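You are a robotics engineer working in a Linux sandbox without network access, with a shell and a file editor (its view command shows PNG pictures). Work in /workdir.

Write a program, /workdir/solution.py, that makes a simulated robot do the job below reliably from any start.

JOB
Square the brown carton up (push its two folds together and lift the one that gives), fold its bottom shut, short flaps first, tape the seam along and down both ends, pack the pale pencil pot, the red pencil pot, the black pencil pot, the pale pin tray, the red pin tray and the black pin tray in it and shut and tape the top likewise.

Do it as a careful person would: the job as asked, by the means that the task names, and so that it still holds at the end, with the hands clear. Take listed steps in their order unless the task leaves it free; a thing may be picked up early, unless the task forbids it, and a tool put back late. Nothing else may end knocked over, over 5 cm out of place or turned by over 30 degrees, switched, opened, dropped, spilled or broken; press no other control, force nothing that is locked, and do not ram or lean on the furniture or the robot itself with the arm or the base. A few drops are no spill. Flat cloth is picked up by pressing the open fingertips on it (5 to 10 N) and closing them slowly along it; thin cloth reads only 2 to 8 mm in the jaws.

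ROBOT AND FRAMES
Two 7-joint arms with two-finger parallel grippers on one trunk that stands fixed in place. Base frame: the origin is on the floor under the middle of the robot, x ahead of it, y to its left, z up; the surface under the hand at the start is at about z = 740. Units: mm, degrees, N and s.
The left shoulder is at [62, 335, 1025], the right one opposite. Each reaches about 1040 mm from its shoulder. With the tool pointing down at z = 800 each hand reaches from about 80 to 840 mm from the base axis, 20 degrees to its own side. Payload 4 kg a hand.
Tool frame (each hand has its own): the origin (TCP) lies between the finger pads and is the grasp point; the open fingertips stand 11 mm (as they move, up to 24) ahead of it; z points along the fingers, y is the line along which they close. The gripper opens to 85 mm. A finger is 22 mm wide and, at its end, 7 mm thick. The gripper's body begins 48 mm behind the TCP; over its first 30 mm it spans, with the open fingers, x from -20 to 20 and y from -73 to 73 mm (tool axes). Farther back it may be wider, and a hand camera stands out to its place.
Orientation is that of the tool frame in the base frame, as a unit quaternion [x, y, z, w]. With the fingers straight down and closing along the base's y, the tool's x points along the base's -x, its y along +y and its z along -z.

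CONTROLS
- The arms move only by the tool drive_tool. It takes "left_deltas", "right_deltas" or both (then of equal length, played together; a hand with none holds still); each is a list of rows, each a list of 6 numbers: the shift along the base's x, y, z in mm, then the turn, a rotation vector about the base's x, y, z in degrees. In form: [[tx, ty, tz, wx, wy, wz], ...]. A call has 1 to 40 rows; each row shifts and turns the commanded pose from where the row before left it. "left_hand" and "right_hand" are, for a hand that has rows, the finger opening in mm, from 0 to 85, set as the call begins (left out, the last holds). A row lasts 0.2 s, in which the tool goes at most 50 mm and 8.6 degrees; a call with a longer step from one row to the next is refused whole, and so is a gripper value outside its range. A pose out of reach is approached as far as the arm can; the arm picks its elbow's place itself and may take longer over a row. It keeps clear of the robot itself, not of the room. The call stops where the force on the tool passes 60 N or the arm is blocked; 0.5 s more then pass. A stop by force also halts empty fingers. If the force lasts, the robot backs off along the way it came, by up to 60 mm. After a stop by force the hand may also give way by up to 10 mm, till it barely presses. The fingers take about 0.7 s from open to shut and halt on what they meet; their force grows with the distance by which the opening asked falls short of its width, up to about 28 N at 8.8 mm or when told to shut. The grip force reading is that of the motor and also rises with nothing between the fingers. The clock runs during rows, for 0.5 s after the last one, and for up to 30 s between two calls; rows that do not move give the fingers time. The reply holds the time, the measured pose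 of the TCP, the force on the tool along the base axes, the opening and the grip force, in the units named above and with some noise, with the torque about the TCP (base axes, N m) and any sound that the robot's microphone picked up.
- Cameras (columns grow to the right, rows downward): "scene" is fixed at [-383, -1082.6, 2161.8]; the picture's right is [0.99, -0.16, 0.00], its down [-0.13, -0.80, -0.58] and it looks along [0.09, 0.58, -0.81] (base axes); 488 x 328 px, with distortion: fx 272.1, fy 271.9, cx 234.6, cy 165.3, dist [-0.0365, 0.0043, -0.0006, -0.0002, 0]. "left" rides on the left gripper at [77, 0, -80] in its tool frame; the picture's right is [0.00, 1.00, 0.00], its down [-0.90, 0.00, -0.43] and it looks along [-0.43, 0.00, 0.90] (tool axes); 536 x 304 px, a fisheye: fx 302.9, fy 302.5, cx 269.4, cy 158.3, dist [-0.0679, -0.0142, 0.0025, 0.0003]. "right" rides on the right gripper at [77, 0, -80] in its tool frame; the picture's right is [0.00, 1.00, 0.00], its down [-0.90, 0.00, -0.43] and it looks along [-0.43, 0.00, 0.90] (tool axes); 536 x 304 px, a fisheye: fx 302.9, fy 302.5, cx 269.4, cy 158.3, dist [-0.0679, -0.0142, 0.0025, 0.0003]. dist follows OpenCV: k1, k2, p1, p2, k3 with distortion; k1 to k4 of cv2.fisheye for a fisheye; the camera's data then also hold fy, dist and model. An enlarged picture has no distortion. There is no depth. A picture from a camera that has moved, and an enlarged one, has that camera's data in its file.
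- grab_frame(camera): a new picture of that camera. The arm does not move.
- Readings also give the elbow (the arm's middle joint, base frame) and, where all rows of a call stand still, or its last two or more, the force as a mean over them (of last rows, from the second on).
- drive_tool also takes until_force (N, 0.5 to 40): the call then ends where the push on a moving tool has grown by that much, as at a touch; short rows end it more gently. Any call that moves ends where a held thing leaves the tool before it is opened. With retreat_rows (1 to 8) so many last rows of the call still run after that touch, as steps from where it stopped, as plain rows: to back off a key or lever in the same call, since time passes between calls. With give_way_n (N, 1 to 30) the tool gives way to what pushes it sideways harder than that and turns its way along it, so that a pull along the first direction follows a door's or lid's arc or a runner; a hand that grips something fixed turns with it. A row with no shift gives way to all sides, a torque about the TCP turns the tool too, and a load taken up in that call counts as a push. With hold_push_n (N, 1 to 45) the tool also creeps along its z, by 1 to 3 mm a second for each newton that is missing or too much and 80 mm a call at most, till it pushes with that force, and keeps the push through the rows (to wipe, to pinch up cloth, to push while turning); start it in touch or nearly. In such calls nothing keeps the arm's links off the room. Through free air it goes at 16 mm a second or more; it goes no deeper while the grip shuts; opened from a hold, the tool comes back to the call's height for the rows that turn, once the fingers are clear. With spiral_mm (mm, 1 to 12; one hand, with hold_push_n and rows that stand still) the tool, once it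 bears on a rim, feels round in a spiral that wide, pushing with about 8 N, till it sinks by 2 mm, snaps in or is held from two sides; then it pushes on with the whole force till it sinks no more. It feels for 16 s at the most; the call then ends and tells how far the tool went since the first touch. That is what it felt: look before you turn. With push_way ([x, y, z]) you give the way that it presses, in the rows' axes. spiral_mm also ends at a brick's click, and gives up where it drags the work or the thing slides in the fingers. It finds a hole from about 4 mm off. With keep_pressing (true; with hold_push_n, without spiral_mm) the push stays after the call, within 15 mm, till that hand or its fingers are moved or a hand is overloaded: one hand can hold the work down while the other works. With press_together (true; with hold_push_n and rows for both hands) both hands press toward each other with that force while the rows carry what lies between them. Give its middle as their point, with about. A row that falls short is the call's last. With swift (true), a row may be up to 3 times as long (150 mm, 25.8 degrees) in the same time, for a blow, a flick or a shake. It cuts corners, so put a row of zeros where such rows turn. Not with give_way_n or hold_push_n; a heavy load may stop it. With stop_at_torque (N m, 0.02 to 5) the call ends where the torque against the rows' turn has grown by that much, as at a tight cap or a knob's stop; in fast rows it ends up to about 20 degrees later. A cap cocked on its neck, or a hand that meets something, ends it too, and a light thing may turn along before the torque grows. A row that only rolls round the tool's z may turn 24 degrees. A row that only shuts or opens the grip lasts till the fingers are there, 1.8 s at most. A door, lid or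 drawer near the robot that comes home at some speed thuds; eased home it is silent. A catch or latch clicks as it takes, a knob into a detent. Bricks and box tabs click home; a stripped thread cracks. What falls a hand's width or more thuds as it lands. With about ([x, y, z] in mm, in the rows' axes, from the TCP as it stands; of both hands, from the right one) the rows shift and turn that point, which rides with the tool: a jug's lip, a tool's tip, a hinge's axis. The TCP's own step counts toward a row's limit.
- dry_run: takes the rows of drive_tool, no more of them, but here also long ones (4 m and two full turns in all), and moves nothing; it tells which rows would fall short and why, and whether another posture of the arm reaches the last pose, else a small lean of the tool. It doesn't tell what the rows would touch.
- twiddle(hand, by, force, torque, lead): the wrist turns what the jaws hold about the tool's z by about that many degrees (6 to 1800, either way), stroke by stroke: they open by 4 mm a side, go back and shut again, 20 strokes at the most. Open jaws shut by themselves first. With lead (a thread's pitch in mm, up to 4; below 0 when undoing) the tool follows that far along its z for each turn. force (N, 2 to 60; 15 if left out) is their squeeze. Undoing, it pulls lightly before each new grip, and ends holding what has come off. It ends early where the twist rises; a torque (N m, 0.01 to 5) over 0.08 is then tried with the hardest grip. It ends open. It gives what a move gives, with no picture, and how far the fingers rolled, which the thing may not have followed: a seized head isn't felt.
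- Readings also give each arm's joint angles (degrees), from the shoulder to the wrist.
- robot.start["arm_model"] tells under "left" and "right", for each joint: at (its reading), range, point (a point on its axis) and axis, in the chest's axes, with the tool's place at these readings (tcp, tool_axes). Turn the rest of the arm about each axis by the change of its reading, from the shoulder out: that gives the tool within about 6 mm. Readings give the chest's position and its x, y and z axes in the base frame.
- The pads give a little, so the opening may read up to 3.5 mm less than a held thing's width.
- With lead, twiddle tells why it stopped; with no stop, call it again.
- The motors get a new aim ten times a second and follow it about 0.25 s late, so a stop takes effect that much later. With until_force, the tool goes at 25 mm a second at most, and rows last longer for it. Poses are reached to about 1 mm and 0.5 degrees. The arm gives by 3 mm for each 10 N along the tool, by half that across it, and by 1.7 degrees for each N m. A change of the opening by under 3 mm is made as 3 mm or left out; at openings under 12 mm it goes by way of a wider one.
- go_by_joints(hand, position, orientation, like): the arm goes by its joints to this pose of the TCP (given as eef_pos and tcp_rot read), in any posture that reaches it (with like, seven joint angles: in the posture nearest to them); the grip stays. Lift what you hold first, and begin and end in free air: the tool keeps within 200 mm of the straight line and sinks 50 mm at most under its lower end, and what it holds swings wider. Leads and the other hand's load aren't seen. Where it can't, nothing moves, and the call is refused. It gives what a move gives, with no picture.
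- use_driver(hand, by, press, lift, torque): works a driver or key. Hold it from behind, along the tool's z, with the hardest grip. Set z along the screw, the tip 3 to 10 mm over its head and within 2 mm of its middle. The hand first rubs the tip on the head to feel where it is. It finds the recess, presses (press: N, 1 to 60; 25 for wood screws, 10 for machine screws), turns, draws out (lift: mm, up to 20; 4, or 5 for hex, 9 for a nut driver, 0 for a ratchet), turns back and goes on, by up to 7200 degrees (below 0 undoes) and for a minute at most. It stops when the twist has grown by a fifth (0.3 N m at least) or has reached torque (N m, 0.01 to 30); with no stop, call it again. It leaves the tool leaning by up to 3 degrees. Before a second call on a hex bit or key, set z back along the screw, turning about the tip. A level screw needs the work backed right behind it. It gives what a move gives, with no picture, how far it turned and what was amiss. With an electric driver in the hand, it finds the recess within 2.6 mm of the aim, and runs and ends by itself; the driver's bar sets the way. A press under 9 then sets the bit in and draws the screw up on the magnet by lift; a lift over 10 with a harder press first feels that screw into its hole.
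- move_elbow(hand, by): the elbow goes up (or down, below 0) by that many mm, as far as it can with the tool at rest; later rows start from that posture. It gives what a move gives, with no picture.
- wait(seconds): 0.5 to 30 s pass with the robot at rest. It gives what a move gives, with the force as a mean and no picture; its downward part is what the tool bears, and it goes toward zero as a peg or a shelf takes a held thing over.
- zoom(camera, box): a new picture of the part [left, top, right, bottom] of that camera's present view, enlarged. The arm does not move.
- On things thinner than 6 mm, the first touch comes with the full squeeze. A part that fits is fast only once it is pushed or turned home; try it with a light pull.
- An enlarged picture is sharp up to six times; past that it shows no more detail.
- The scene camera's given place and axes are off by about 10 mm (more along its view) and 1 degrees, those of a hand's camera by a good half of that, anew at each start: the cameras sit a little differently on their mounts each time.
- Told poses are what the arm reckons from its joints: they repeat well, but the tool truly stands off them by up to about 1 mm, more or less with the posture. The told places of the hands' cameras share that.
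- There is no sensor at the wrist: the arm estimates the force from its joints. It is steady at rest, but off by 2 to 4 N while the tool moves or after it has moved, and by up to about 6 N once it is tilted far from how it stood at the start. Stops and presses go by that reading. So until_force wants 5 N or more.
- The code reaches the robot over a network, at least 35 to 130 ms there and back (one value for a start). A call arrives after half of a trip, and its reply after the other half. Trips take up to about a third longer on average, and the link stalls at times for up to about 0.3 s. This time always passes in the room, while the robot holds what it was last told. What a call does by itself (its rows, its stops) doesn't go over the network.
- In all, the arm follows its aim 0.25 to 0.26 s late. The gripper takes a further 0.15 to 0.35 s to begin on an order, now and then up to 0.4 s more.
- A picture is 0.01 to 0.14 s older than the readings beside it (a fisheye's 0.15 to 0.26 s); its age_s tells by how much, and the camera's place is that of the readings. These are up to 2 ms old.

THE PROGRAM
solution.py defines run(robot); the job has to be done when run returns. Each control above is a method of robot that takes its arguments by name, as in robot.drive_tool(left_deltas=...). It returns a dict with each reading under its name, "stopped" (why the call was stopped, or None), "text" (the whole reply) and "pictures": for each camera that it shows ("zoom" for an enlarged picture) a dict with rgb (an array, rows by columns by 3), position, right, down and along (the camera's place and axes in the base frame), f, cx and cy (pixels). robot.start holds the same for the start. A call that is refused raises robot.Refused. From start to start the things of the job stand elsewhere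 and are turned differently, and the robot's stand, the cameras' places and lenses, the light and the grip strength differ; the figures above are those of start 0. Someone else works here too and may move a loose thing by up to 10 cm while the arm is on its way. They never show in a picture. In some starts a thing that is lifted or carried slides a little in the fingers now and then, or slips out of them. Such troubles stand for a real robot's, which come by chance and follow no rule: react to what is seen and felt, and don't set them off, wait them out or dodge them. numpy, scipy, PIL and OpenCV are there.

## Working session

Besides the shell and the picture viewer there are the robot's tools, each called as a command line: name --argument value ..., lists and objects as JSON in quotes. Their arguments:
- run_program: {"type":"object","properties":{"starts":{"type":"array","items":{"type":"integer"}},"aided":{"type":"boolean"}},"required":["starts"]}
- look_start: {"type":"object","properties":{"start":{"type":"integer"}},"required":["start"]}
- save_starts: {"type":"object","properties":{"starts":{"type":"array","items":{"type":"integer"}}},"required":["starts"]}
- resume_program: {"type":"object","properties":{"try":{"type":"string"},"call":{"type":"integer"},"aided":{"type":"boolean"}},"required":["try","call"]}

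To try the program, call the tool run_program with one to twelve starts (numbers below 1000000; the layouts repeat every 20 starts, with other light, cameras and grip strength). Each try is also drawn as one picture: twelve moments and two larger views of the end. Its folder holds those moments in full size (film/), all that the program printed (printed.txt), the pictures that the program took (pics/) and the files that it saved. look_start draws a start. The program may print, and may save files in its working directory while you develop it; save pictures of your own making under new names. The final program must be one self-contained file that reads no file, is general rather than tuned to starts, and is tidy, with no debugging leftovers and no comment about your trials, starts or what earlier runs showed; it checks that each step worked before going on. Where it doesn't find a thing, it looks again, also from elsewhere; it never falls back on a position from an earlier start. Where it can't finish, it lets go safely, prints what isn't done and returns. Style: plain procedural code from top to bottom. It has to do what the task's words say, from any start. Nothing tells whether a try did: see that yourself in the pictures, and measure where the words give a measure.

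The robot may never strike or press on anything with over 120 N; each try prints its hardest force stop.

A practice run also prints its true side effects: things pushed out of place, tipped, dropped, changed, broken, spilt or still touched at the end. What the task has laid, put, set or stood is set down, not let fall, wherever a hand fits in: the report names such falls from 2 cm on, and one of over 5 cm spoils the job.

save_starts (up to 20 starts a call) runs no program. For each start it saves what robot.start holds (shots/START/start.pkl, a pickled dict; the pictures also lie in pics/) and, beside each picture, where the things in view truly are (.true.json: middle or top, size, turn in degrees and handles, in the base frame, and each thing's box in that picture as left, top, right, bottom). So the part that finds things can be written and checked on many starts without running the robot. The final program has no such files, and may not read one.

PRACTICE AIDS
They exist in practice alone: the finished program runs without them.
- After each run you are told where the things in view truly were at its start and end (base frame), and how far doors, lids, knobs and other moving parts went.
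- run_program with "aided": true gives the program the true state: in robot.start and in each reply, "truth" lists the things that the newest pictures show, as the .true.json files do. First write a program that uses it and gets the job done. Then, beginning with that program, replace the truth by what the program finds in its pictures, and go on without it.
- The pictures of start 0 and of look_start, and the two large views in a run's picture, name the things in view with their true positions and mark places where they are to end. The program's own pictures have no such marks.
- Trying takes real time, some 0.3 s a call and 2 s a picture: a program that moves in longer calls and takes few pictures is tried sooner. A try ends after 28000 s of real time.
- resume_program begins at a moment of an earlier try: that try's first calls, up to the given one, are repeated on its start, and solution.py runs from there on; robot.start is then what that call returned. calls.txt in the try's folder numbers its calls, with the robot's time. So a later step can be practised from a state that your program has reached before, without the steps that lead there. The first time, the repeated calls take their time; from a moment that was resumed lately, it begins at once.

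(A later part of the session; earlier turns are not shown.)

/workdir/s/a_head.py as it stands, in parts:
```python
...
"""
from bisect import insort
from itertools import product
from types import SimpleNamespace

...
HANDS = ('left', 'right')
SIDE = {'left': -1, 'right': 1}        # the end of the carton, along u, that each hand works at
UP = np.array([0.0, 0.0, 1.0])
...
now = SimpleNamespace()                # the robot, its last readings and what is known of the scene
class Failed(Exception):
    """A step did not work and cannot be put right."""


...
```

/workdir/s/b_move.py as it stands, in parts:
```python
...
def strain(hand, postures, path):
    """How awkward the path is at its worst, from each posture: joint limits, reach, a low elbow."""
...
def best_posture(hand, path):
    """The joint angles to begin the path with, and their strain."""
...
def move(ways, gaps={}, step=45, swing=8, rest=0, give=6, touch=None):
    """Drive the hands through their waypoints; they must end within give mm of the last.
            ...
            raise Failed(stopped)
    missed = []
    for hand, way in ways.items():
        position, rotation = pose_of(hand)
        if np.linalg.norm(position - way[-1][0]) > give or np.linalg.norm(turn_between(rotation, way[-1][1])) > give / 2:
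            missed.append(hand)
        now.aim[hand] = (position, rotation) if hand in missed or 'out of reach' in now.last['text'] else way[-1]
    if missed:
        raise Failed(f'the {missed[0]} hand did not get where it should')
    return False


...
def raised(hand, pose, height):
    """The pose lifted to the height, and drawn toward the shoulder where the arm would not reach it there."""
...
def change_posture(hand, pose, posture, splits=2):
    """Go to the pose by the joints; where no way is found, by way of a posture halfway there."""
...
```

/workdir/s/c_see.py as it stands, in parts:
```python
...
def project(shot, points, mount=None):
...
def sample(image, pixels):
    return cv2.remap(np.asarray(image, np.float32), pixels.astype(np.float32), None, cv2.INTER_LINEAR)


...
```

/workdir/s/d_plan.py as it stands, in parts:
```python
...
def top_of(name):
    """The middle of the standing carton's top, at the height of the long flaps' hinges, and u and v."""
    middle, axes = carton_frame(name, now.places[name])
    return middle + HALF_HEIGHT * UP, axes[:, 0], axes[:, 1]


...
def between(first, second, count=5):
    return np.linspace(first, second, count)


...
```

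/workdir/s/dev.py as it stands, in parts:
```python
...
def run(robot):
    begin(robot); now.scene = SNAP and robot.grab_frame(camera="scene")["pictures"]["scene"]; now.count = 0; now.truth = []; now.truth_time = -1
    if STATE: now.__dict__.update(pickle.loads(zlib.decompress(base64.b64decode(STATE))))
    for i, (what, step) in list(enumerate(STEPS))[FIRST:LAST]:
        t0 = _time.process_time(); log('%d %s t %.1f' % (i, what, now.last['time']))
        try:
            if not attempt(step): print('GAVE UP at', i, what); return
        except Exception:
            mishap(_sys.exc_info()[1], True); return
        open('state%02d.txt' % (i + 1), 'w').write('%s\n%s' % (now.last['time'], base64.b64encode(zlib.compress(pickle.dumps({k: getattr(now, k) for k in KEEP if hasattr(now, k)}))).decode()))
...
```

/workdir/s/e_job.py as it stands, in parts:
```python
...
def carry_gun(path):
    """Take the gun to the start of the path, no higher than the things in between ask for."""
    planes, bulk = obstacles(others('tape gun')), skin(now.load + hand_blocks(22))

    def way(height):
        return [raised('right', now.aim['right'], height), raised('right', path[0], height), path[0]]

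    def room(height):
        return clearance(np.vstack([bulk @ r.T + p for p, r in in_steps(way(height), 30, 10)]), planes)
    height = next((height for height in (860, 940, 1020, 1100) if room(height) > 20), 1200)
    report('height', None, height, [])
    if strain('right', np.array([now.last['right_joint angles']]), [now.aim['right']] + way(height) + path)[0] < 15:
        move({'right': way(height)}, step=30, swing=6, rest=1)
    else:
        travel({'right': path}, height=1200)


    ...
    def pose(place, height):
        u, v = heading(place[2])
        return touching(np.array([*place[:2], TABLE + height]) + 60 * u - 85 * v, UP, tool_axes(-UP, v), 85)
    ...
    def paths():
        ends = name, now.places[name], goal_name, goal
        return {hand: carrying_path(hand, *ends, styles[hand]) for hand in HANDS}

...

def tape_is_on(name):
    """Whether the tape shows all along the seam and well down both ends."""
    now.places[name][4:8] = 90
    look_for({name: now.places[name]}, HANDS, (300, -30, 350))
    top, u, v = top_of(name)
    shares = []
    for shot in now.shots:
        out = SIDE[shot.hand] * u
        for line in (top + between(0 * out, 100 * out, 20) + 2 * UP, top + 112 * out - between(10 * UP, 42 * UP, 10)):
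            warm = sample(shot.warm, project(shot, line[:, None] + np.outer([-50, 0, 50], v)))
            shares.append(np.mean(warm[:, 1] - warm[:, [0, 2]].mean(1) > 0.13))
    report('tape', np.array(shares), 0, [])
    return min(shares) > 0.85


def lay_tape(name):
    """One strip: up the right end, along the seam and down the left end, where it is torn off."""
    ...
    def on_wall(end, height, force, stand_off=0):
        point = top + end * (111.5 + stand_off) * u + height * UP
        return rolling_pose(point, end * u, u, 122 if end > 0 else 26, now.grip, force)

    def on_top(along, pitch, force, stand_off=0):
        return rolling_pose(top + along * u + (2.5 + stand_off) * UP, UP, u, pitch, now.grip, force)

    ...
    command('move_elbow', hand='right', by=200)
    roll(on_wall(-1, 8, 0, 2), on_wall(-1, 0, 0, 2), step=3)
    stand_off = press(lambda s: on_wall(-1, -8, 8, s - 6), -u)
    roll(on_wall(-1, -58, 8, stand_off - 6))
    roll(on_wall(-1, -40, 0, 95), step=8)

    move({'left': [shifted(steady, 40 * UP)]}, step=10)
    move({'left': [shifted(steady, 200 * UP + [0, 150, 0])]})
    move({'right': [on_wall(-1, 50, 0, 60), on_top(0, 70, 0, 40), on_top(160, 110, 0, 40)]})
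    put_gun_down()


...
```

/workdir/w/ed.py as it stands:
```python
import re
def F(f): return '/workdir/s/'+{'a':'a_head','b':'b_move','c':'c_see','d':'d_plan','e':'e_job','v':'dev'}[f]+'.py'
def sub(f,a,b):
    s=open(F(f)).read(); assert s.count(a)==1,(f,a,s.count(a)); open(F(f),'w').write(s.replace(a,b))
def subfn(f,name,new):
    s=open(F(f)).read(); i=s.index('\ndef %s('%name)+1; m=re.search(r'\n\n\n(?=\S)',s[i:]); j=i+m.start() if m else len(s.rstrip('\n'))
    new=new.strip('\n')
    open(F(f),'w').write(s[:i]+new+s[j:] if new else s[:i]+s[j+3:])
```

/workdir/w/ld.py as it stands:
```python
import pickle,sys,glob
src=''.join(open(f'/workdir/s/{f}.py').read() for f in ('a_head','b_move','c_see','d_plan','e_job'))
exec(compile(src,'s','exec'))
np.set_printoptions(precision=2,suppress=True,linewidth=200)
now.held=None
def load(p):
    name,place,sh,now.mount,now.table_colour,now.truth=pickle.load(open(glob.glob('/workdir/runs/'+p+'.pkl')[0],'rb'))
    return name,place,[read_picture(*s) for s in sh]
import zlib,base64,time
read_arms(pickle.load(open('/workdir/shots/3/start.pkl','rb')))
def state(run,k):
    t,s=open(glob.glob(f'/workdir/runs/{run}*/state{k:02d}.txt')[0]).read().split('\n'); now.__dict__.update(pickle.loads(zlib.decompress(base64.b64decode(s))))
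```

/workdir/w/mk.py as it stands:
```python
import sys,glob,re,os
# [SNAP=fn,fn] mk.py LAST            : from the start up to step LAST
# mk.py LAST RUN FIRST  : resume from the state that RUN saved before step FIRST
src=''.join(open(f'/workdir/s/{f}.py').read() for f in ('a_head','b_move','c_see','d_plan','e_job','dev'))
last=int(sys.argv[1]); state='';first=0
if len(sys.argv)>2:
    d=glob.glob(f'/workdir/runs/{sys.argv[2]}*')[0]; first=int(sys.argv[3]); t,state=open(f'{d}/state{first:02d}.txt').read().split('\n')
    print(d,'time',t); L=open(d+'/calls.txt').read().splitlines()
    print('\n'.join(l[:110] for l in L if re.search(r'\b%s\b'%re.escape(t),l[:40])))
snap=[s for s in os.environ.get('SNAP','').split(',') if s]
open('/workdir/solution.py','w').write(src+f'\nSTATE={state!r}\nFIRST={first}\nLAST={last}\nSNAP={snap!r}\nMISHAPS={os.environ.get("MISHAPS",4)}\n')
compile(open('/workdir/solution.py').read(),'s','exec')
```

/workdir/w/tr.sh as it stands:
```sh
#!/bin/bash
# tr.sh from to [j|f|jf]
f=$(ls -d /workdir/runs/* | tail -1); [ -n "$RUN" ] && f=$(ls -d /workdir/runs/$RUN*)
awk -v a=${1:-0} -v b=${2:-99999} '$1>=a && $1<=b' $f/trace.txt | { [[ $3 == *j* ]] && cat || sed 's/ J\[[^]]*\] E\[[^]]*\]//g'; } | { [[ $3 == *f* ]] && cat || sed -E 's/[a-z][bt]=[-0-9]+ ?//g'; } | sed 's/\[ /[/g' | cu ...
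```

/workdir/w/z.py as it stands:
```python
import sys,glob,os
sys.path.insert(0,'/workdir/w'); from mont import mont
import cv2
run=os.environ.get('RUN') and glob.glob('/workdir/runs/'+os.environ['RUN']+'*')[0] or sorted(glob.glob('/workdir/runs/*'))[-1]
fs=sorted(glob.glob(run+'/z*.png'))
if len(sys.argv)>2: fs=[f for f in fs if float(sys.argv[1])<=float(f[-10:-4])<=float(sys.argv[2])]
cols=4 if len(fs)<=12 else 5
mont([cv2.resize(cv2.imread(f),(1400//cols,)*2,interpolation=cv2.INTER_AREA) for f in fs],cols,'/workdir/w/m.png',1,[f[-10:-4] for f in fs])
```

run_program --starts '[4,9]' --aided true

```text
start 4: the program ran to its end; ended at 725 s after 279 calls; force stops 0; side effects: tape gun is still touched; picture: runs/065_start4/film.png
truly, at the start (base frame, mm): brown carton middle [381.0, -76.0, 742.0], turned -74.0 degrees; pale pencil pot middle [309.0, 294.0, 775.0], turned -42.0 degrees; brown carton inside top [341.0, -88.0, 823.0], turned -74.0 degrees; red pencil pot middle [541.0, 389.0, 775.0], turned 91.0 degrees; black pencil pot middle [590.0, 230.0, 775.0], turned 129.0 degrees; pale pin tray middle [363.0, 117.0, 757.0], turned -155.0 degrees; red pin tray middle [448.0, 236.0, 757.0], turned 152.0 degrees; black pin tray middle [553.0, 86.0, 757.0], turned -90.0 degrees; leaflet middle [732.0, -130.0, 873.0], turned -83.0 degrees; brown carton back top flap middle [511.0, -205.0, 751.0], turned to 0.0 degrees (shut 90.0, open 0.0); brown carton front top flap middle [466.0, -51.0, 742.0], turned to 0.0 degrees (shut 90.0, open 0.0); brown carton left top flap middle [454.0, -23.0, 748.0], turned to 0.0 degrees (shut 90.0, open 0.0); brown carton back wall middle [426.0, -230.0, 751.0], turned to 178.0 degrees (shut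 90.0, open 0.0); brown carton left wall middle [373.0, -47.0, 748.0], turned to 2.0 degrees (shut 90.0, open 0.0); brown carton back bottom flap middle [341.0, -254.0, 751.0], turned to 0.0 degrees (shut 90.0, open 0.0); brown carton front bottom flap middle [296.0, -101.0, 742.0], turned to 0.0 degrees (shut 90.0, open 0.0)
truly, at the end (base frame, mm): brown carton middle [396.0, -312.0, 869.0], turned -67.0 degrees; pale pencil pot middle [309.0, 294.0, 775.0], turned -42.0 degrees; brown carton inside top [472.0, -280.0, 911.0], turned -67.0 degrees; red pencil pot middle [541.0, 389.0, 775.0], turned 91.0 degrees; black pencil pot middle [590.0, 230.0, 775.0], turned 129.0 degrees; pale pin tray middle [363.0, 117.0, 757.0], turned -155.0 degrees; red pin tray middle [448.0, 236.0, 757.0], turned 152.0 degrees; black pin tray middle [553.0, 86.0, 757.0], turned -90.0 degrees; red tape gun middle [541.0, -484.0, 1093.0], turned 114.0 degrees; brown carton right bottom flap middle [501.0, -347.0, 913.0], turned to 89.9 degrees (shut 90.0, open 0.0); brown carton right wall middle [516.0, -385.0, 869.0], turned to 88.6 degrees (shut 90.0, open 0.0); brown carton left bottom flap middle [444.0, -216.0, 913.0], turned to 89.9 degrees (shut 90.0, open 0.0); brown carton front bottom flap middle [434.0, -296.0, 917.0], turned to 90.2 degrees (shut 90.0, open 0.0); brown carton back bottom flap middle [511.0, -267.0, 917.0], turned to 90.1 degrees (shut 90.0, open 0.0); brown carton left wall middle [429.0, -179.0, 869.0], turned to 88.6 degrees (shut 90.0, open 0.0); brown carton back wall middle [549.0, -251.0, 869.0], turned to 91.4 degrees (shut 90.0, open 0.0)
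truly, parts that move: brown carton back top flap turns from 90 (shut) to 0 (open) degrees: 0 at the start, -0.2 to 2.7 on the way, 1.5 at the end; brown carton front top flap turns from 90 (shut) to 0 (open) degrees: 0 at the start, 0 to 1.7 on the way, 0.1 at the end; brown carton left top flap turns from 90 (shut) to 0 (open) degrees: 0 at the start, 0 to 0 on the way, 0 at the end; brown carton back wall turns from 90 (shut) to 0 (open) degrees: 178 at the start, 45.6 to 178 on the way, 91.4 at the end; brown carton left wall turns from 90 (shut) to 0 (open) degrees: 2 at the start, 2 to 134.4 on the way, 88.6 at the end; brown carton back bottom flap turns from 90 (shut) to 0 (open) degrees: 0 at the start, -2.5 to 90.3 on the way, 90.1 at the end; brown carton front bottom flap turns from 90 (shut) to 0 (open) degrees: 0 at the start, 0 to 90.5 on the way, 90.2 at the end; brown carton left bottom flap turns from 90 (shut) to 0 (open) degrees: 0 at the start, 0 to 94.5 on the way, 89.9 at the end
400 tape_seam:1356 the tape does not cover the seam and both ends
569 tape_seam:1356 the tape does not cover the seam and both ends
725 tape_seam:1354>lay_tape:1349>move:269 the right hand did not get where it should right hand out of reach, approached as far as the arm can: row 18 (row 18: joint 1 at its end (1 is at the shoulder); short by 43.0 mm and 6.0 degrees
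725 mishap:1520  right hand out of reach, approached as far as the arm can: row 18 (row 18: joint 1 at its end (1 is at the shoulder); short by 43.0 mm and 6.0 degrees

start 9: the program ran to its end; ended at 746 s after 301 calls; force stops 0; side effects: none; picture: runs/065_start9/film.png
truly, at the start (base frame, mm): brown carton middle [408.0, -76.0, 742.0], turned -70.0 degrees; pale pencil pot middle [529.0, 251.0, 775.0], turned -121.0 degrees; brown carton inside top [368.0, -91.0, 823.0], turned -70.0 degrees; red pencil pot middle [541.0, 158.0, 775.0], turned -42.0 degrees; black pencil pot middle [695.0, 231.0, 775.0], turned -80.0 degrees; pale pin tray middle [349.0, 112.0, 757.0], turned 173.0 degrees; red pin tray middle [361.0, 202.0, 757.0], turned -169.0 degrees; black pin tray middle [451.0, 362.0, 757.0], turned 76.0 degrees; brown carton back wall middle [462.0, -227.0, 751.0], turned to 178.0 degrees (shut 90.0, open 0.0); brown carton left wall middle [398.0, -48.0, 748.0], turned to 2.0 degrees (shut 90.0, open 0.0); brown carton left top flap middle [478.0, -19.0, 748.0], turned to 0.0 degrees (shut 90.0, open 0.0); brown carton back top flap middle [545.0, -197.0, 751.0], turned to 0.0 degrees (shut 90.0, open 0.0); brown carton front top flap middle [491.0, -46.0, 742.0], turned to 0.0 degrees (shut 90.0, open 0.0); brown carton left bottom flap middle [318.0, -77.0, 748.0], turned to 0.0 degrees (shut 90.0, open 0.0); brown carton back bottom flap middle [378.0, -257.0, 751.0], turned to 0.0 degrees (shut 90.0, open 0.0); brown carton front bottom flap middle [324.0, -106.0, 742.0], turned to 0.0 degrees (shut 90.0, open 0.0)
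truly, at the end (base frame, mm): brown carton middle [390.0, -312.0, 869.0], turned -69.0 degrees; pale pencil pot middle [529.0, 251.0, 775.0], turned -121.0 degrees; brown carton inside top [466.0, -283.0, 911.0], turned -69.0 degrees; red pencil pot middle [541.0, 158.0, 775.0], turned -42.0 degrees; black pencil pot middle [695.0, 231.0, 775.0], turned -80.0 degrees; pale pin tray middle [349.0, 112.0, 757.0], turned 173.0 degrees; red pin tray middle [361.0, 202.0, 757.0], turned -169.0 degrees; black pin tray middle [451.0, 362.0, 757.0], turned 76.0 degrees; brown carton right bottom flap middle [494.0, -351.0, 913.0], turned to 89.9 degrees (shut 90.0, open 0.0); brown carton left bottom flap middle [440.0, -219.0, 913.0], turned to 89.9 degrees (shut 90.0, open 0.0); brown carton right wall middle [508.0, -389.0, 869.0], turned to 88.2 degrees (shut 90.0, open 0.0); brown carton left wall middle [427.0, -181.0, 869.0], turned to 88.2 degrees (shut 90.0, open 0.0); brown carton front bottom flap middle [428.0, -297.0, 917.0], turned to 90.1 degrees (shut 90.0, open 0.0); brown carton back bottom flap middle [506.0, -272.0, 917.0], turned to 90.1 degrees (shut 90.0, open 0.0); red tape gun middle [482.0, -567.0, 769.0], turned 15.0 degrees; brown carton right top flap middle [507.0, -389.0, 784.0], turned to -0.0 degrees (shut 90.0, open 0.0)
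truly, parts that move: brown carton back wall turns from 90 (shut) to 0 (open) degrees: 178 at the start, 46.1 to 178 on the way, 91.8 at the end; brown carton left wall turns from 90 (shut) to 0 (open) degrees: 2 at the start, 2 to 133.9 on the way, 88.2 at the end; brown carton left top flap turns from 90 (shut) to 0 (open) degrees: 0 at the start, 0 to 0 on the way, 0 at the end; brown carton back top flap turns from 90 (shut) to 0 (open) degrees: 0 at the start, 0 to 1.6 on the way, 1.6 at the end; brown carton front top flap turns from 90 (shut) to 0 (open) degrees: 0 at the start, -0.5 to 1.5 on the way, -0.3 at the end; brown carton left bottom flap turns from 90 (shut) to 0 (open) degrees: 0 at the start, 0 to 93.6 on the way, 89.9 at the end; brown carton back bottom flap turns from 90 (shut) to 0 (open) degrees: 0 at the start, -3.9 to 90.3 on the way, 90.1 at the end; brown carton front bottom flap turns from 90 (shut) to 0 (open) degrees: 0 at the start, 0 to 90.4 on the way, 90.1 at the end
399 tape_seam:1356 the tape does not cover the seam and both ends
540 tape_seam:1354>lay_tape:1349>move:269 the right hand did not get where it should right hand out of reach, approached as far as the arm can: row 18 (row 18: joint 1, 6 at its end (1 is at the shoulder); short by 40.0 mm and 6.0 degr
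745 tape_seam:1356 the tape does not cover the seam and both ends
745 mishap:1520
```

```bash
cd /workdir; for k in 4 9; do cp runs/065_start$k/state01.txt w/st$k.txt; done; awk '$1<410' runs/065_start4/log.txt | cut -c1-140; grep -E " tape \[|height" runs/065_start*/log.txt | cut -c1-100; ls runs/065_start4/v*inverted*png
```

```text
0 find the things t 0.0
1 make room for the carton t 15.3
  38 tape gun [ 523.2 -501.3   -1.1] 0.95 err [-0.8  0.7 -0.1]
  41 tape gun [ 523.1 -501.2   -1. ] 0.99 err [-0.9  0.8  0. ]
  53 tape gun [ 523.5 -539.9   13.6] 0.95 err [-1.5  0.1  0.6]
2 square the carton up t 53.2
  61 flat carton [ 403.5 -153.9  -74. ] 1.00 
  72 flat carton [ 418.9 -164.6  -63.1] 0.86 
  85 flat carton [ 415.8 -164.4  -62.7] 0.69 
  88 flat carton [ 414.1 -162.2  -63.4] 0.52 
  120 lying carton [ 428 -182  -62   13   -1    1  -17   -1    1   -1    0    0] 0.93 err [ 1.8  0.2 -0.7] bb=0 lb=0 rb=-0 bt=0 lt=0 rt=-0 l
3 stand it bottom up t 119.5
  153 lying carton [ 425 -185  -61   14   -1    1  -17   -1    3    0    0   -2] 0.94 err [-1.1 -3.  -0.8] bb=0 rb=-0 lb=0 bt=0 lt=0 rt=-0 l
  207 inverted carton [ 463 -277  -71   -1    1    1    0    1    0    0    2    0] 0.93 err [0.4 1.7 0. ] rb=-0 lb=0 fb=0 bb=0 rt=-0 lw=91
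4 fold its bottom shut t 207.1
  222 inverted carton [ 464 -280  -71    1   -1    1    0    1    0    1    2    0] 0.97 err [ 1.  -1.2  0. ] rb=-0 lb=0 bb=0 fb=0 lt=0 rt=-
  249 fold  0.00 F [0.7 4.3 9.2] [-1.8 -3.1  5.3]
  260 fold  0.00 F [2.6 3.7 7.7] [-5.9 -2.3 21.9]
  266 inverted carton [ 462 -275  -72    1   88   88   51   46    0    1    2    1] 0.95 err [1.3 0.1 0. ] lb=88 rb=88 fb=52 bb=47 rt=-0 lw=
5 tape its bottom t 266.1
  277 tape gun [ 525.3 -539.3   13.8] 0.94 err [0.3 0.7 0.8]
  280 tape gun [ 525.3 -539.5   14.1] 0.96 err [0.3 0.5 1.1]
  285 height  1020.00 F [-1.2  0.3  0. ] [ 1.2 -1.4  3.9]
  294 grip [ 0.7 -0.1  3.   0.3  0.1 -0.3] 1.00 true centre [0.1 0.3 2.5] handle [0.2 0.6 1. ]
  299 inverted carton [ 462 -277  -72    1   88   88   50   46    0    1    2    1] 1.00 err [ 0.7 -1.   0. ] lb=88 bb=47 fb=52 rb=88 lt=0 l
  306 roll  0.00 F [-3.6  4.1 21.1] [-0.4 -1.3 -2.1]
  309 roll  0.00 F [-3.6  4.5 21.3] [  3.2 -10.8  -3.4]
  310 roll  0.00 F [-3.6  4.4 21.2] [ 2.8 -8.6 -3.3]
  313 roll  2.00 F [-3.5  4.4 21.2] [ 0.6 -8.3 -3.1]
  317 roll  1.00 F [-3.3  3.9 21. ] [ 0.2 -2.6 -3.5]
  319 roll  0.00 F [-3.1  3.6 20.8] [-0.4 -0.7  5.4]
  324 roll  3.00 F [-3.1  3.6 20.8] [ 0.1 -2.7  6.3]
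  337 roll  1.00 F [-3.5  6.  19.9] [ 1.3 -2.5  3.3]
  339 grip [ 0.  -0.2 -0.1 -0.2  0.  -0.7] 1.00 true centre [ 0.5 -0.3  2. ] handle [-0.   0.5  0.7]
  346 roll  3.00 F [-3.4  5.6 19.6] [ 1.  -4.3 10.1]
  351 roll  0.00 F [-3.2  5.4 19.8] [ 0.  -1.8 -3. ]
  353 roll  1.00 F [-0.4 -0.4 18.7] [-2.4  7.1 -1.7]
  357 roll  1.00 F [-0.5 -0.5 18.9] [-1.2  5.7 -0.7]
  360 roll  0.00 F [-0.7 -0.2 19.1] [ 1.3 -2.1 -2.7]
  368 height  1200.00 F [-2.4  0.  -0.5] [-0.7 -1.4 -2.1]
  379 grip [-1.8 -0.  -0.7 -0.4  1.  -0. ] 1.00 true centre [-1.7 -1.5  1.2] handle [-1.7  0.7  0.7]
  387 tape gun [ 525.9 -540.    13. ] 0.93 err [ 2.9  1.  -0. ]
  400 inverted carton [ 465 -276  -71    2   90   90   88   86    0    1    3    3] 0.95 err [0.6 0.6 0. ] rb=90 lb=90 fb=90 bb=90 lt=0 lw=8
  400 tape [1. 1. 0. 1.] 0.00 
!! 400 tape_seam:1356 the tape does not cover the seam and both ends
!! 569 tape_seam:1356 the tape does not cover the seam and both ends
!! 725 tape_seam:1354>lay_tape:1349>move:269 the right hand did not get where it should right hand out of reach, approached as far as the ar
!! 725 mishap:1520  right hand out of reach, approached as far as the arm can: row 18 (row 18: joint 1 at its end (1 is at the shoulder); sh
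runs/065_start4/log.txt:  285 height  1020.00 F [-1.2  0.3  0. ] [ 1.2 -1.4  3.9]
runs/065_start4/log.txt:  368 height  1200.00 F [-2.4  0.  -0.5] [-0.7 -1.4 -2.1]
runs/065_start4/log.txt:  400 tape [1. 1. 0. 1.] 0.00 
runs/065_start4/log.txt:  455 height  860.00 F [-1.2  0.4 -1.1] [ 1.5 -2.5  7.1]
runs/065_start4/log.txt:  546 height  860.00 F [-2.2  1.3 -0.7] [-0.7 -1.  -2.5]
runs/065_start4/log.txt:  569 tape [1. 1. 0. 1.] 0.00 
runs/065_start4/log.txt:  629 height  860.00 F [-1.9  1.4 -0.2] [-1.5 -1.6  1.8]
runs/065_start9/log.txt:  266 height  1020.00 F [-1.2 -2.3 -0.5] [-1.2  0.6  0.5]
runs/065_start9/log.txt:  354 height  1200.00 F [-0.9  0.4 -0.2] [-1.1  1.1 -3.7]
runs/065_start9/log.txt:  399 tape [1.  1.  0.6 1. ] 0.00 
runs/065_start9/log.txt:  453 height  860.00 F [-0.7 -1.6 -0.2] [-2.   2.3  3.4]
runs/065_start9/log.txt:  551 height  860.00 F [-0.8  0.1 -0.2] [-2.7  0.8 -4.4]
runs/065_start9/log.txt:  627 height  860.00 F [-1.6 -0.3 -1.2] [-1.5  0.6  4.4]
runs/065_start9/log.txt:  712 height  860.00 F [-1.  -0.9 -0.7] [-2.6  1.5 -5.1]
runs/065_start9/log.txt:  745 tape [1.  1.  0.1 1. ] 0.00 
runs/065_start4/v010_inverted_carton.png
runs/065_start4/v011_inverted_carton.png
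runs/065_start4/v012_inverted_carton.png
runs/065_start4/v016_inverted_carton.png
runs/065_start4/v020_inverted_carton.png
runs/065_start4/v021_inverted_carton.png
runs/065_start4/v025_inverted_carton.png
runs/065_start4/v029_inverted_carton.png
runs/065_start4/v030_inverted_carton.png
runs/065_start4/v034_inverted_carton.png
```

View /workdir/runs/065_start4/v016_inverted_carton.png

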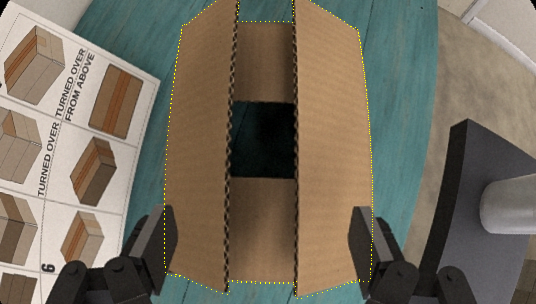

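View /workdir/runs/065_start4/v020_inverted_carton.png

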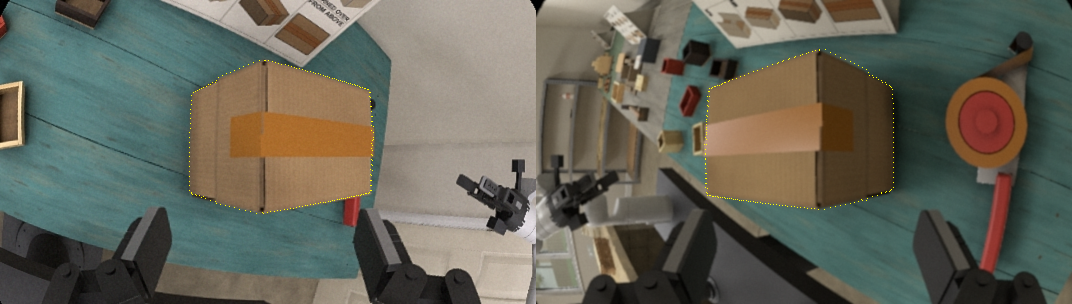

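```bash
cd /workdir; RUN=065_start4 w/tr.sh 280 400 j | grep -v "^[0-9.]* [a-z_]*:[0-9]* L\[[^R]*$" | sed 's/|.*\] y-[0-9]* t90 /|/' | cut -c1-170
```

```text
282.8 grip_gun:10 R[480 -568 772] F[0 -3 4] g45 J[-101 88 -74 123 111 28 -18] E[-32 -740 1042] |lw=89 [383 -298 869] y-72 t90
285.4 take:3 R[480 -568 772] F[1 -1 4] g22 J[-101 88 -74 123 111 28 -18] E[-32 -740 1042] |lw=89 [383 -298 869] y-72 t90
293.8 carry_gun:12 R[559 -584 1102] F[0 0 -2] g22 J[-70 83 -134 64 63 99 175] E[185 -728 1084] |[558 -572 1051] y108 t90
304.5 lay_tape:40 R[541 -537 1002] F[0 -2 -1] g22 J[-75 94 -130 86 67 90 168] E[152 -740 997] |[540 -525 951] y108 t90
306.1 lay_tape:41 R[537 -524 1001] F[0 -1 -2] g22 J[-75 95 -131 88 67 89 166] E[153 -740 993] |[536 -512 950] y109 t90
308.6 lay_tape:42 R[532 -514 1010] F[3 -11 -3] g22 J[-76 93 -131 92 68 88 163] E[148 -741 1005] |[532 -504 958] y108 t90
309.8 lay_tape:42 R[532 -514 1009] F[3 -9 -3] g22 J[-76 93 -130 92 68 88 163] E[149 -741 1005] |[532 -504 958] y108 t90
313.0 lay_tape:43 R[532 -514 1062] F[1 -8 -3] g22 J[-74 88 -133 86 65 90 162] E[160 -738 1048] |[532 -504 1011] y109 t90 heard: rip, rip
316.8 lay_tape:44 R[526 -490 1090] F[0 -3 -4] g22 J[-73 84 -134 88 63 90 159] E[164 -735 1077] |[526 -481 1039] y109 t89 heard: rip
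319.0 lay_tape:45 R[527 -496 1079] F[0 -1 5] g22 J[-74 86 -133 88 63 89 160] E[160 -737 1062] |[527 -486 1027] y109 t90
324.3 lay_tape:46 R[496 -398 1079] F[0 -3 6] g22 J[-73 83 -134 104 63 81 143] E[166 -734 1080] |[496 -388 1027] y109 t90 heard: rip, rip, rip
337.3 lay_tape:51 R[419 -157 1078] F[1 -2 3] g22 J[17 22 -65 120 74 94 105] E[208 -294 1417] |heard: rip
338.9 lay_tape:52 R[419 -157 1078] F[2 -2 4] g22 J[32 15 -44 121 70 83 108] E[151 -282 1433] |[437 -203 1060] y-73 t90
345.6 lay_tape:54 R[380 -38 1054] F[1 -4 10] g22 J[54 36 -40 104 71 106 104] E[207 -137 1369] |[398 -86 1045] y-73 t89 heard: rip, rip, rip
347.3 lay_tape:55 R[380 -38 1054] F[1 -4 10] g22 J[55 35 -38 104 71 105 104] E[202 -137 1371] |[398 -86 1045] y-73 t89
351.1 lay_tape:56 R[372 -8 1030] F[0 -2 -3] g22 J[65 40 -28 99 69 103 105] E[180 -92 1350] |[390 -56 1023] y-73 t90
353.4 lay_tape:57 R[373 -18 1029] F[-2 7 -2] g22 J[63 38 -29 102 69 101 103] E[180 -104 1359] |heard: rip
356.6 lay_tape:58 R[373 -19 980] F[-1 6 -1] g22 J[64 43 -28 104 70 98 96] E[190 -75 1334] |heard: rip
360.4 lay_tape:59 R[343 81 990] F[1 -2 -3] g22 J[76 50 -18 82 66 104 109] E[140 -19 1296] |heard: snap
368.5 lay_tape:63 R[536 -522 1138] F[-1 -1 -2] g22 J[96 -67 60 82 48 82 175] E[110 -712 1193] |[537 -520 1086] y111 t89
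377.5 carry_gun:12 R[480 -567 970] F[1 -2 -2] g22 J[70 -49 99 122 24 17 40] E[-34 -630 1305] |[524 -539 967] y13 t1
379.1 carry_gun:12 R[480 -567 854] F[0 -2 -2] g22 J[80 -58 119 127 32 -1 44] E[15 -680 1255] |[524 -539 852] y13 t1
380.8 put_gun_down:5 R[478 -568 789] F[1 -2 -2] g22 J[86 -64 130 127 34 -10 48] E[48 -704 1217] |[522 -540 786] y13 t0
383.4 put_gun_down:6 L[508 -32 1141] F[-2 0 0] g0 J[-9 38 -51 66 -15 73 -38] E[311 377 1359] R[478 -568 772] F[-1 -2 0] g22 J[86 -66 132 127 35 -11 49] E[53 -712 1202] |[
385.8 release_gun:2 R[479 -569 772] F[0 -2 2] g45 J[87 -66 132 127 35 -11 49] E[53 -712 1202] |lw=89 [386 -301 869] y-71 t90
387.2 release_gun:3 R[478 -568 843] F[-1 -1 2] g45 J[82 -58 122 128 32 -3 44] E[24 -681 1254] |lw=89 [386 -301 869] y-71 t90
389.5 shoot_from:2 L[508 -32 1140] F[-2 0 -1] g0 J[-9 38 -51 66 -15 73 -38] E[311 377 1359] R[479 -569 1090] F[0 -1 0] g45 J[63 -42 82 110 16 36 35] E[-59 -582 1340] |lw=
398.7 shoot_from:2 L[331 -74 1069] F[-2 2 -1] g85 J[62 3 -11 119 -121 -32 35] E[75 314 1445] R[472 -515 1069] F[0 -1 1] g85 J[93 -54 100 78 6 84 23] E[88 -665 1279] |lw=8
399.8 shoot_from:5 L[331 -74 1069] F[-2 2 -1] g85 J[62 3 -11 119 -121 -32 35] E[75 314 1445] R[472 -515 1070] F[0 -1 1] g85 J[93 -54 99 78 6 84 23] E[88 -665 1279] |lw=89
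```

```bash
cd /workdir; cat > w/e6.py <<'EOF'
from ed import *
subfn('e','tape_is_on','''
def tape_is_on(name):
    """Whether the tape, by its colour or its sheen, shows all along the seam and well down both ends."""
    now.places[name][4:8] = 90
    look_for({name: now.places[name]}, HANDS, (300, -30, 350))
    top, u, v = top_of(name)

    def shows(shot, line):
        pixels = project(shot, line[:, None] + np.outer([-10, 10, -48, 48], v))
        warmer, lighter = [sample(image, pixels) @ [0.5, 0.5, -0.5, -0.5] for image in (shot.warm, shot.light)]
        return warmer + np.maximum(lighter, 0) > 0.13
    seam = np.any([shows(shot, top + 2 * UP + between(-102 * u, 102 * u, 30)) for shot in now.shots], axis=0)
    ends = [shows(shot, top + SIDE[shot.hand] * 112 * u - between(10 * UP, 42 * UP, 10)) for shot in now.shots]
    report('tape', np.array([seam.mean(), *np.mean(ends, axis=1)]), 0, [])
    return seam.mean() > 0.9 and np.mean(ends, axis=1).min() > 0.75
''')
sub('a','''    """A step did not work and cannot be put right."""
''','''    """A step has not worked."""


class OutOfReach(Failed):
    """An arm has not got to a pose."""
''')
sub('b',"raise Failed(f'the {missed[0]} hand did not get where it should')","raise OutOfReach(f'the {missed[0]} hand did not get where it should')")
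subfn('b','travel','''
def travel(paths, gap=None, height=1090, slack=2):
    """Take the hands over everything to the start of their paths, in postures that suit the rest."""
    move({hand: [raised(hand, now.aim[hand], height)] for hand in paths}, give=np.inf)
    for hand, path in paths.items():
        path = [raised(hand, path[0], height)] + path
        posture, cost = best_posture(hand, path)
        direct = strain(hand, np.array([now.last[hand + '_joint angles']]), [now.aim[hand]] + path)[0]
        if posture is not None and direct > cost + slack:
            change_posture(hand, path[0], posture)
    try:
        move({hand: [raised(hand, path[0], height), path[0]] for hand, path in paths.items()},
             {hand: gap for hand in paths if gap is not None and not (now.held and hand == now.holder)}, rest=1)
    except OutOfReach:
        if slack < 0:
            raise
        travel(paths, gap, height, -np.inf)
''')
sub('e',"""    if strain('right', np.array([now.last['right_joint angles']]), [now.aim['right']] + way(height) + path)[0] < 15:
        move({'right': way(height)}, step=30, swing=6, rest=1)
    else:
        travel({'right': path}, height=1200)
""","""    if strain('right', np.array([now.last['right_joint angles']]), [now.aim['right']] + way(height) + path)[0] < 12:
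        with suppress(OutOfReach):
            return move({'right': way(height)}, step=30, swing=6, rest=1)
    travel({'right': path}, height=1200)
""")
sub('e',"[on_wall(-1, 50, 0, 60), on_top(0, 70, 0, 40), on_top(160, 110, 0, 40)]","[on_wall(-1, 50, 0, 60), on_top(0, 50, 0, 50)]")
sub('a',"from bisect import insort\n","from bisect import insort\nfrom contextlib import suppress\n")
EOF
cat > w/t1.py <<'EOF'
from ld import *
def report(*a): print(a[:2])
def look_for(*a): pass
for f in ['062_start0/v007','063_start2/v007','065_start4/v020','065_start4/v029','061_start0/v016']+[g[14:-4] for g in glob.glob('/workdir/runs/065_start9/v*.pkl')]:
    name,place,now.shots=load(f); now.places={name:place}
    if name=='inverted carton' and len(now.shots)==2 and place[6]>60: print(f,tape_is_on(name))
EOF
cd w; python3 e6.py; python3 t1.py | paste - -; cd ..; grep -n "^[0-9]* .* t " runs/065_start9/log.txt; grep -E "^ *[0-9]+ (399|400)\.[0-9] s" runs/065_start4/calls.txt
```

```text
1:0 find the things t 0.0
2:1 make room for the carton t 25.7
6:2 square the carton up t 64.2
12:3 stand it bottom up t 121.1
15:4 fold its bottom shut t 182.8
20:5 tape its bottom t 241.3
142 399.8 s drive_tool
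143 399.9 s grab_frame
144 400.0 s grab_frameTraceback (most recent call last):
  File "/workdir/w/t1.py", line 6, in <module>
    if name=='inverted carton' and len(now.shots)==2 and place[6]>60: print(f,tape_is_on(name))
                                                                              ~~~~~~~~~~^^^^^^
  File "s", line 1284, in tape_is_on
  File "s", line 1003, in look_for
  File "s", line 938, in shoot_from
  File "s", line 318, in travel
AttributeError: 'types.SimpleNamespace' object has no attribute 'aim'. Did you mean: 'arm'?
```

```bash
cd /workdir/w; sed -i 's/^def report(\*a): print(a\[:2\])/import ld; ld.report=lambda *a: print(a[:2])/; s/^def look_for(\*a): pass/ld.look_for=lambda *a: None/' t1.py; python3 t1.py | paste - -; cd ..; python3 - <<'EOF'
s=open('/workdir/w/mk.py').read()
s=s.replace("""MISHAPS={os.environ.get("MISHAPS",4)}\\n')""","""MISHAPS={os.environ.get("MISHAPS",4)}\\nPATCH={os.environ.get("PATCH","")!r}\\n')""").replace("FIRST={first}","FIRST={os.environ.get(\"FIRST\",first)}")
open('/workdir/w/mk.py','w').write(s)
s=open('/workdir/s/dev.py').read()
s=s.replace("    for i, (what, step) in list","    exec(PATCH)\n    for i, (what, step) in list")
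open('/workdir/s/dev.py','w').write(s)
EOF
FIRST=6 PATCH="now.places['inverted carton'][:8]=465,-276,-71,1,90,90,90,90" SNAP=fold_long MISHAPS=3 python3 w/mk.py 18 065_start4 5
```

```text
('tape', array([1. , 0.3, 1. ]))	062_start0/v007 False
('tape', array([1., 1., 1.]))	063_start2/v007 True
('tape', array([1., 1., 1.]))	065_start4/v020 True
('tape', array([1., 1., 1.]))	065_start4/v029 True
('tape', array([0.87, 0.1 , 1.  ]))	061_start0/v016 False
('tape', array([1., 1., 1.]))	065_start9/v021 True
('tape', array([1., 1., 1.]))	065_start9/v029 True
('tape', array([1., 1., 1.]))	065_start9/v020 True
('tape', array([1., 1., 1.]))	065_start9/v037 True
/workdir/runs/065_start4 time 266.1
91 266.1 s drive_tool
```

resume_program --try "065_start4" --call 142 --aided true

```text
start 4: the program ran to its end; ended at 1057 s after 246 calls; force stops 0; side effects: none; picture: runs/066_start4/film.png
truly, at the start (base frame, mm): brown carton middle [381.0, -76.0, 742.0], turned -74.0 degrees; pale pencil pot middle [309.0, 294.0, 775.0], turned -42.0 degrees; brown carton inside top [341.0, -88.0, 823.0], turned -74.0 degrees; red pencil pot middle [541.0, 389.0, 775.0], turned 91.0 degrees; black pencil pot middle [590.0, 230.0, 775.0], turned 129.0 degrees; pale pin tray middle [363.0, 117.0, 757.0], turned -155.0 degrees; red pin tray middle [448.0, 236.0, 757.0], turned 152.0 degrees; black pin tray middle [553.0, 86.0, 757.0], turned -90.0 degrees; leaflet middle [732.0, -130.0, 873.0], turned -83.0 degrees; brown carton back top flap middle [511.0, -205.0, 751.0], turned to 0.0 degrees (shut 90.0, open 0.0); brown carton front top flap middle [466.0, -51.0, 742.0], turned to 0.0 degrees (shut 90.0, open 0.0); brown carton left top flap middle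 [454.0, -23.0, 748.0], turned to 0.0 degrees (shut 90.0, open 0.0); brown carton back wall middle [426.0, -230.0, 751.0], turned to 178.0 degrees (shut 90.0, open 0.0); brown carton left wall middle [373.0, -47.0, 748.0], turned to 2.0 degrees (shut 90.0, open 0.0); brown carton back bottom flap middle [341.0, -254.0, 751.0], turned to 0.0 degrees (shut 90.0, open 0.0); brown carton front bottom flap middle [296.0, -101.0, 742.0], turned to 0.0 degrees (shut 90.0, open 0.0)
truly, at the end (base frame, mm): brown carton middle [442.0, -340.0, 790.0], turned -91.0 degrees; pale pin tray middle [330.0, -274.0, 764.0], turned 179.0 degrees; red pin tray middle [329.0, -332.0, 762.0], turned 179.0 degrees; black pin tray middle [328.0, -403.0, 764.0], turned 179.0 degrees; brown carton right top flap middle [358.0, -411.0, 835.0], turned to 88.3 degrees (shut 90.0, open 0.0); brown carton left top flap middle [362.0, -269.0, 835.0], turned to 88.2 degrees (shut 90.0, open 0.0); brown carton back top flap middle [311.0, -341.0, 863.0], turned to 52.2 degrees (shut 90.0, open 0.0); brown carton front top flap middle [411.0, -339.0, 864.0], turned to 50.4 degrees (shut 90.0, open 0.0); brown carton right wall middle [358.0, -452.0, 790.0], turned to 88.6 degrees (shut 90.0, open 0.0); brown carton left wall middle [362.0, -228.0, 790.0], turned to 88.6 degrees (shut 90.0, open 0.0); brown carton back wall middle [279.0, -341.0, 790.0], turned to 91.4 degrees (shut 90.0, open 0.0); red tape gun middle [523.0, -541.0, 769.0], turned 13.0 degrees
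truly, parts that move: brown carton back top flap turns from 90 (shut) to 0 (open) degrees: 0 at the start, -42.2 to 90.5 on the way, 52.2 at the end; brown carton front top flap turns from 90 (shut) to 0 (open) degrees: 0 at the start, -49.3 to 90 on the way, 50.4 at the end; brown carton left top flap turns from 90 (shut) to 0 (open) degrees: 0 at the start, 0 to 94.2 on the way, 88.2 at the end; brown carton back wall turns from 90 (shut) to 0 (open) degrees: 178 at the start, 45.6 to 178 on the way, 91.4 at the end; brown carton left wall turns from 90 (shut) to 0 (open) degrees: 2 at the start, 2 to 134.4 on the way, 88.6 at the end; brown carton back bottom flap turns from 90 (shut) to 0 (open) degrees: 0 at the start, -2.5 to 90.3 on the way, 90 at the end; brown carton front bottom flap turns from 90 (shut) to 0 (open) degrees: 0 at the start, 0 to 90.5 on the way, 90 at the end; brown carton left bottom flap turns from 90 (shut) to 0 (open) degrees: 0 at the start, 0 to 94.5 on the way, 89.7 at the end
841 pack:1408>shift_item:1387 the red pin tray is no longer under the hand
1016 fold_flaps:1254>fold_long:1243 a long flap has not come down
1057 look_again:1440>look_at:1018>look_for:1014 the upright carton is not to be found
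1057 mishap:1532
```

```bash
cd /workdir; d=$(ls -d runs/*|tail -1); grep -v " roll " $d/log.txt | cut -c1-150
```

```text
6 stand it upright t 399.8
  442 inverted carton [ 462 -279  -71    2   90   90   90   85    0    3    3    1] 0.88 err [-1.5 -2.2  0. ] lb=90 fb=90 bb=90 rb=90 lt=0 ft=0 rt=-0 
  474 lying carton [ 399 -341  -91   -1   -1    1   -8   -3   90   90   90   90] 0.94 err [ 2.6  0.4 -0.5] fb=90 rb=90 bb=90 ft=0 lt=0 rt=-0 bt=1 lw=8
  492 lying carton [ 399 -337  -91   -2    5    1    2  -11   90   90   90   90] 0.77 err [ 3.1  3.9 -0.5] fb=90 bb=90 lt=0 rt=-0 ft=0 bt=1 lw=89
  526 upright carton [ 364 -339  -91   -1    1    0    1    1   90   90   90   90] 0.95 err [1.8 0.5 0. ] rb=90 rt=-0 lt=0 bt=1 ft=0 lw=89
7 open its top t 525.6
  544 upright carton [ 362 -342  -91   -1   -1    3    0    0   90   90   90   90] 0.96 err [-1.  -2.2  0. ] bb=90 ft=0 bt=1 lt=0 rt=-0 lw=89
  561 upright carton [ 360 -339  -91   -1    1    1  -17  -21   90   90   90   90] 0.93 err [0.6 0.3 0. ] rb=90 lt=0 rt=-0 bt=-19 ft=-23 lw=89
8 pack the pale pencil pot t 560.9
  584 pale pencil pot [309.4 293.2 -42. ] 1.00 err [ 0.4 -0.8  0. ]
  586 pale pencil pot [309.2 294.  -41.4] 1.00 err [ 0.2 -0.   0.6]
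  598 upright carton [ 360 -336  -91   -2    2    0  -17  -20   90   90   90   90] 0.99 err [0.1 2.8 0. ] lb=90 ft=-23 lt=0 bt=-19 rt=-0 lw=89
  609 put  -1.10 F [-0.7  1.6 -0.3] [-0.4 -1.3  2.1]
9 pack the red pencil pot t 615.5
  632 red pencil pot [542.1 390.4   0.5] 1.00 err [ 1.1  1.4 -0.5]
  633 red pencil pot [541.9 390.2   0.5] 1.00 err [ 0.9  1.2 -0.5]
  649 put  0.00 F [-1.3  1.2  0.4] [-0.7 -1.7 -0.5]
  666 red pencil pot [422.    0.2   0.7] 1.00 err [ 1.   1.2 -0.3]
  668 red pencil pot [421.9   0.2   1.3] 1.00 err [0.9 1.2 0.3]
  682 upright carton [ 359 -338  -91   -1    2    0  -17  -20   90   90   90   90] 0.91 err [-0.7  1.4  0. ] fb=90 ft=-23 rt=-0 bt=-19 lt=0 lw=89
  693 put  1.40 F [-0.5  0.4 -0.7] [-0.2 -1.4 -0.1]
10 pack the black pencil pot t 698.9
  714 black pencil pot [589.7 229.6 -50.6] 1.00 err [-0.3 -0.4  0.4]
  716 black pencil pot [589.4 229.3 -51.5] 1.00 err [-0.6 -0.7 -0.5]
  730 put  0.50 F [ 0.2 -0.1  0.7] [-1.4 -0.7  1.3]
  760 black pencil pot [420.6   1.7 -50.6] 1.00 err [-0.4  1.7  0.4]
  762 black pencil pot [420.9   0.9 -51.3] 0.99 err [-0.1  0.9 -0.3]
  773 upright carton [ 357 -342  -91   -1   -1    3  -17  -22   90   90   90   90] 1.00 err [-2.5 -2.8  0. ] rb=90 ft=-22 rt=-0 bt=-19 lt=0 lw=89
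  784 put  0.00 F [-0.4  0.4  0.5] [-1.2 -1.8  1.6]
11 pack the pale pin tray t 790.4
  804 pale pin tray [364.1 116.8  25.1] 1.00 err [ 1.1 -0.2  0.1]
  806 pale pin tray [363.9 116.8  25. ] 1.00 err [ 0.9 -0.2 -0. ]
  817 upright carton [ 360 -336  -91   -1    2    0  -17  -22   90   90   90   90] 0.90  lb=90 bb=90 lt=0 bt=-19 ft=-22 rt=-0 lw=89
  828 put  -0.10 F [ 0.4 -0.5 -0.9] [ 0.2 -0.4  2.7]
12 pack the red pin tray t 834.1
  839 red pin tray [448.7 235.2 -28. ] 1.00 err [ 0.7 -0.8 -0. ]
  841 red pin tray [503.3 218.5 -30.1] 1.01 err [ 0.3 -0.5 -1.1]
!! 841 pack:1408>shift_item:1387 the red pin tray is no longer under the hand
  873 upright carton [ 360 -339  -91   -1    1    1  -17  -21   90   90   90   90] 0.92 err [0.6 0.2 0. ] rb=90 lt=0 rt=-0 bt=-19 ft=-22 lw=89
  892 red pin tray [504.3 218.1 -29.6] 1.00 err [ 1.3 -0.9 -0.6]
  893 red pin tray [503.7 218.7 -29.7] 1.00 err [ 0.7 -0.3 -0.7]
  906 upright carton [ 360 -341  -91   -1    0    3  -17  -23   90   90   90   90] 0.97 err [ 0.5 -1.9  0. ] bb=90 bt=-19 rt=-0 ft=-22 lt=0 lw=89
  917 put  2.40 F [-1.7  0.8  0.6] [-1.3 -1.   3.2]
13 pack the black pin tray t 922.5
  928 black pin tray [553.1  87.3 -90.3] 1.00 err [ 0.1  1.3 -0.3]
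  930 black pin tray [553.5  87.  -90.3] 0.99 err [ 0.5  1.  -0.3]
  942 upright carton [ 360 -342  -91    0    0    3  -17  -22   90   90   90   90] 0.99  rb=90 bb=90 rt=-0 bt=-19 ft=-22 lt=0
  953 put  -0.60 F [-1.8 -1.2 -0.2] [-0.3 -0.6  2.5]
14 fold its top shut t 959.4
  973 upright carton [ 360 -339  -91    0    1    1  -17  -22   90   90   90   90] 0.94 err [ 0.9 -0.4  0. ] rb=90 rt=-0 lt=0 ft=-22 bt=-19 lw=89
  1003 fold  0.00 F [-2.1  3.8  9.5] [ 0.5 -3.2  5.1]
  1016 fold  0.00 F [-2.9  4.2  1.3] [-1.7 -1.3  5. ]
!! 1016 fold_flaps:1254>fold_long:1243 a long flap has not come down
  1049 upright carton [ 360 -340  -91   -1   21    3  -26  -25   90   90   90   90] 0.44 err [0.4 0.3 0. ] rb=90 bt=52 rt=88 lt=88 ft=50 lw=89
  1057 upright carton [ 361 -339  -91   -1   20    0   -1  -20   90   90   90   90] 0.55 err [1.3 0.7 0. ] rt=88 lt=88 bt=52 ft=50 lw=89
!! 1057 look_again:1440>look_at:1018>look_for:1014 the upright carton is not to be found
!! 1057 mishap:1532 
```

```bash
cd /workdir; w/tr.sh 960 1020 f | cut -c1-250; python3 w/z.py; grep -E "^ *[0-9]+ 959\.[0-9] s" runs/066_start4/calls.txt
```

```text
960.6 fold_flaps:34 L[340 699 1100] F[-1 -1 0] g85 R[340 -379 1090] F[0 -1 -1] g15 |rb=90 rt=-0 bt=-19 ft=-22 lt=0 lw=89 [441 -339 790] y-91 t90
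971.0 change_posture:3 L[390 -181 1090] F[-2 0 -2] g85 |rb=90 lt=0 rt=-0 bt=-19 ft=-22 lw=89 [441 -339 790] y-91 t90
973.1 fold_flaps:34 L[389 -181 988] F[-2 1 0] g85 R[384 -439 995] F[-1 0 1] g85 |rb=90 rt=-0 lt=0 ft=-22 bt=-19 lw=89 [441 -339 790] y-91 t90
976.9 fold_flaps:37 L[389 -181 988] F[-2 1 0] g0 |rb=90 rt=-0 lt=0 ft=-22 bt=-19 lw=89 [441 -339 790] y-91 t90
980.7 fold_flaps:39 L[390 -182 917] F[-1 0 0] g0 R[384 -439 924] F[-1 -2 0] g85 |rb=90 lb=90 rt=-0 lt=0 ft=-22 bt=-19 lw=89 [441 -339 790] y-91 t90
987.9 fold_flaps:40 L[387 -257 860] F[-1 -2 2] g0 R[386 -340 842] F[1 0 4] g86 |fb=90 lb=90 bb=90 lt=94 rt=94 ft=-22 lw=89 [442 -339 790] y-91 t90
991.9 fold_long:2 L[255 -256 963] F[-1 0 1] g0 |fb=90 bb=90 lb=90 lt=94 rt=94 ft=-22 bt=-19 [443 -340 790] y-91 t90
993.9 fold_long:3 L[255 -256 936] F[-1 4 4] g0 |fb=90 bb=90 lb=90 lt=94 rt=94 ft=-22 bt=-19 [443 -340 790] y-91 t90
1002.6 fold_long:4 L[346 -258 860] F[-2 4 10] g0 |fb=90 lb=90 lt=94 bt=90 rt=94 ft=-22 lw=89 [443 -340 790] y-91 t90
1005.1 fold_long:2 R[470 -387 946] F[-1 -2 0] g85 |lb=90 bb=90 fb=90 lt=90 ft=-22 bt=90 lw=89 [443 -340 790] y-91 t90
1007.1 fold_long:3 R[472 -386 923] F[2 -2 10] g86 |lb=90 bb=90 lt=90 ft=-24 bt=90 rt=90 lw=89 [443 -340 790] y-91 t90
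1015.6 fold_long:4 L[346 -259 862] F[-3 4 1] g0 R[375 -384 851] F[-2 -1 5] g85 |rb=90 lb=90 lt=90 rt=90 ft=90 bt=90 lw=89 [443 -340 790] y-91 t90 STOP stopped in row 39 (right hand): the force on the tool change
1017.4 withdraw:7 L[347 -259 901] F[-1 0 -1] g0 |rb=90 fb=90 rt=90 ft=90 lt=90 bt=61 lw=89 [443 -340 790] y-91 t90
1019.8 withdraw:8 L[346 -259 1088] F[-2 2 -1] g0 |rb=90 fb=90 rt=90 ft=90 bt=53 lt=90 [443 -340 790] y-91 t90
345 959.4 s drive_tool
```

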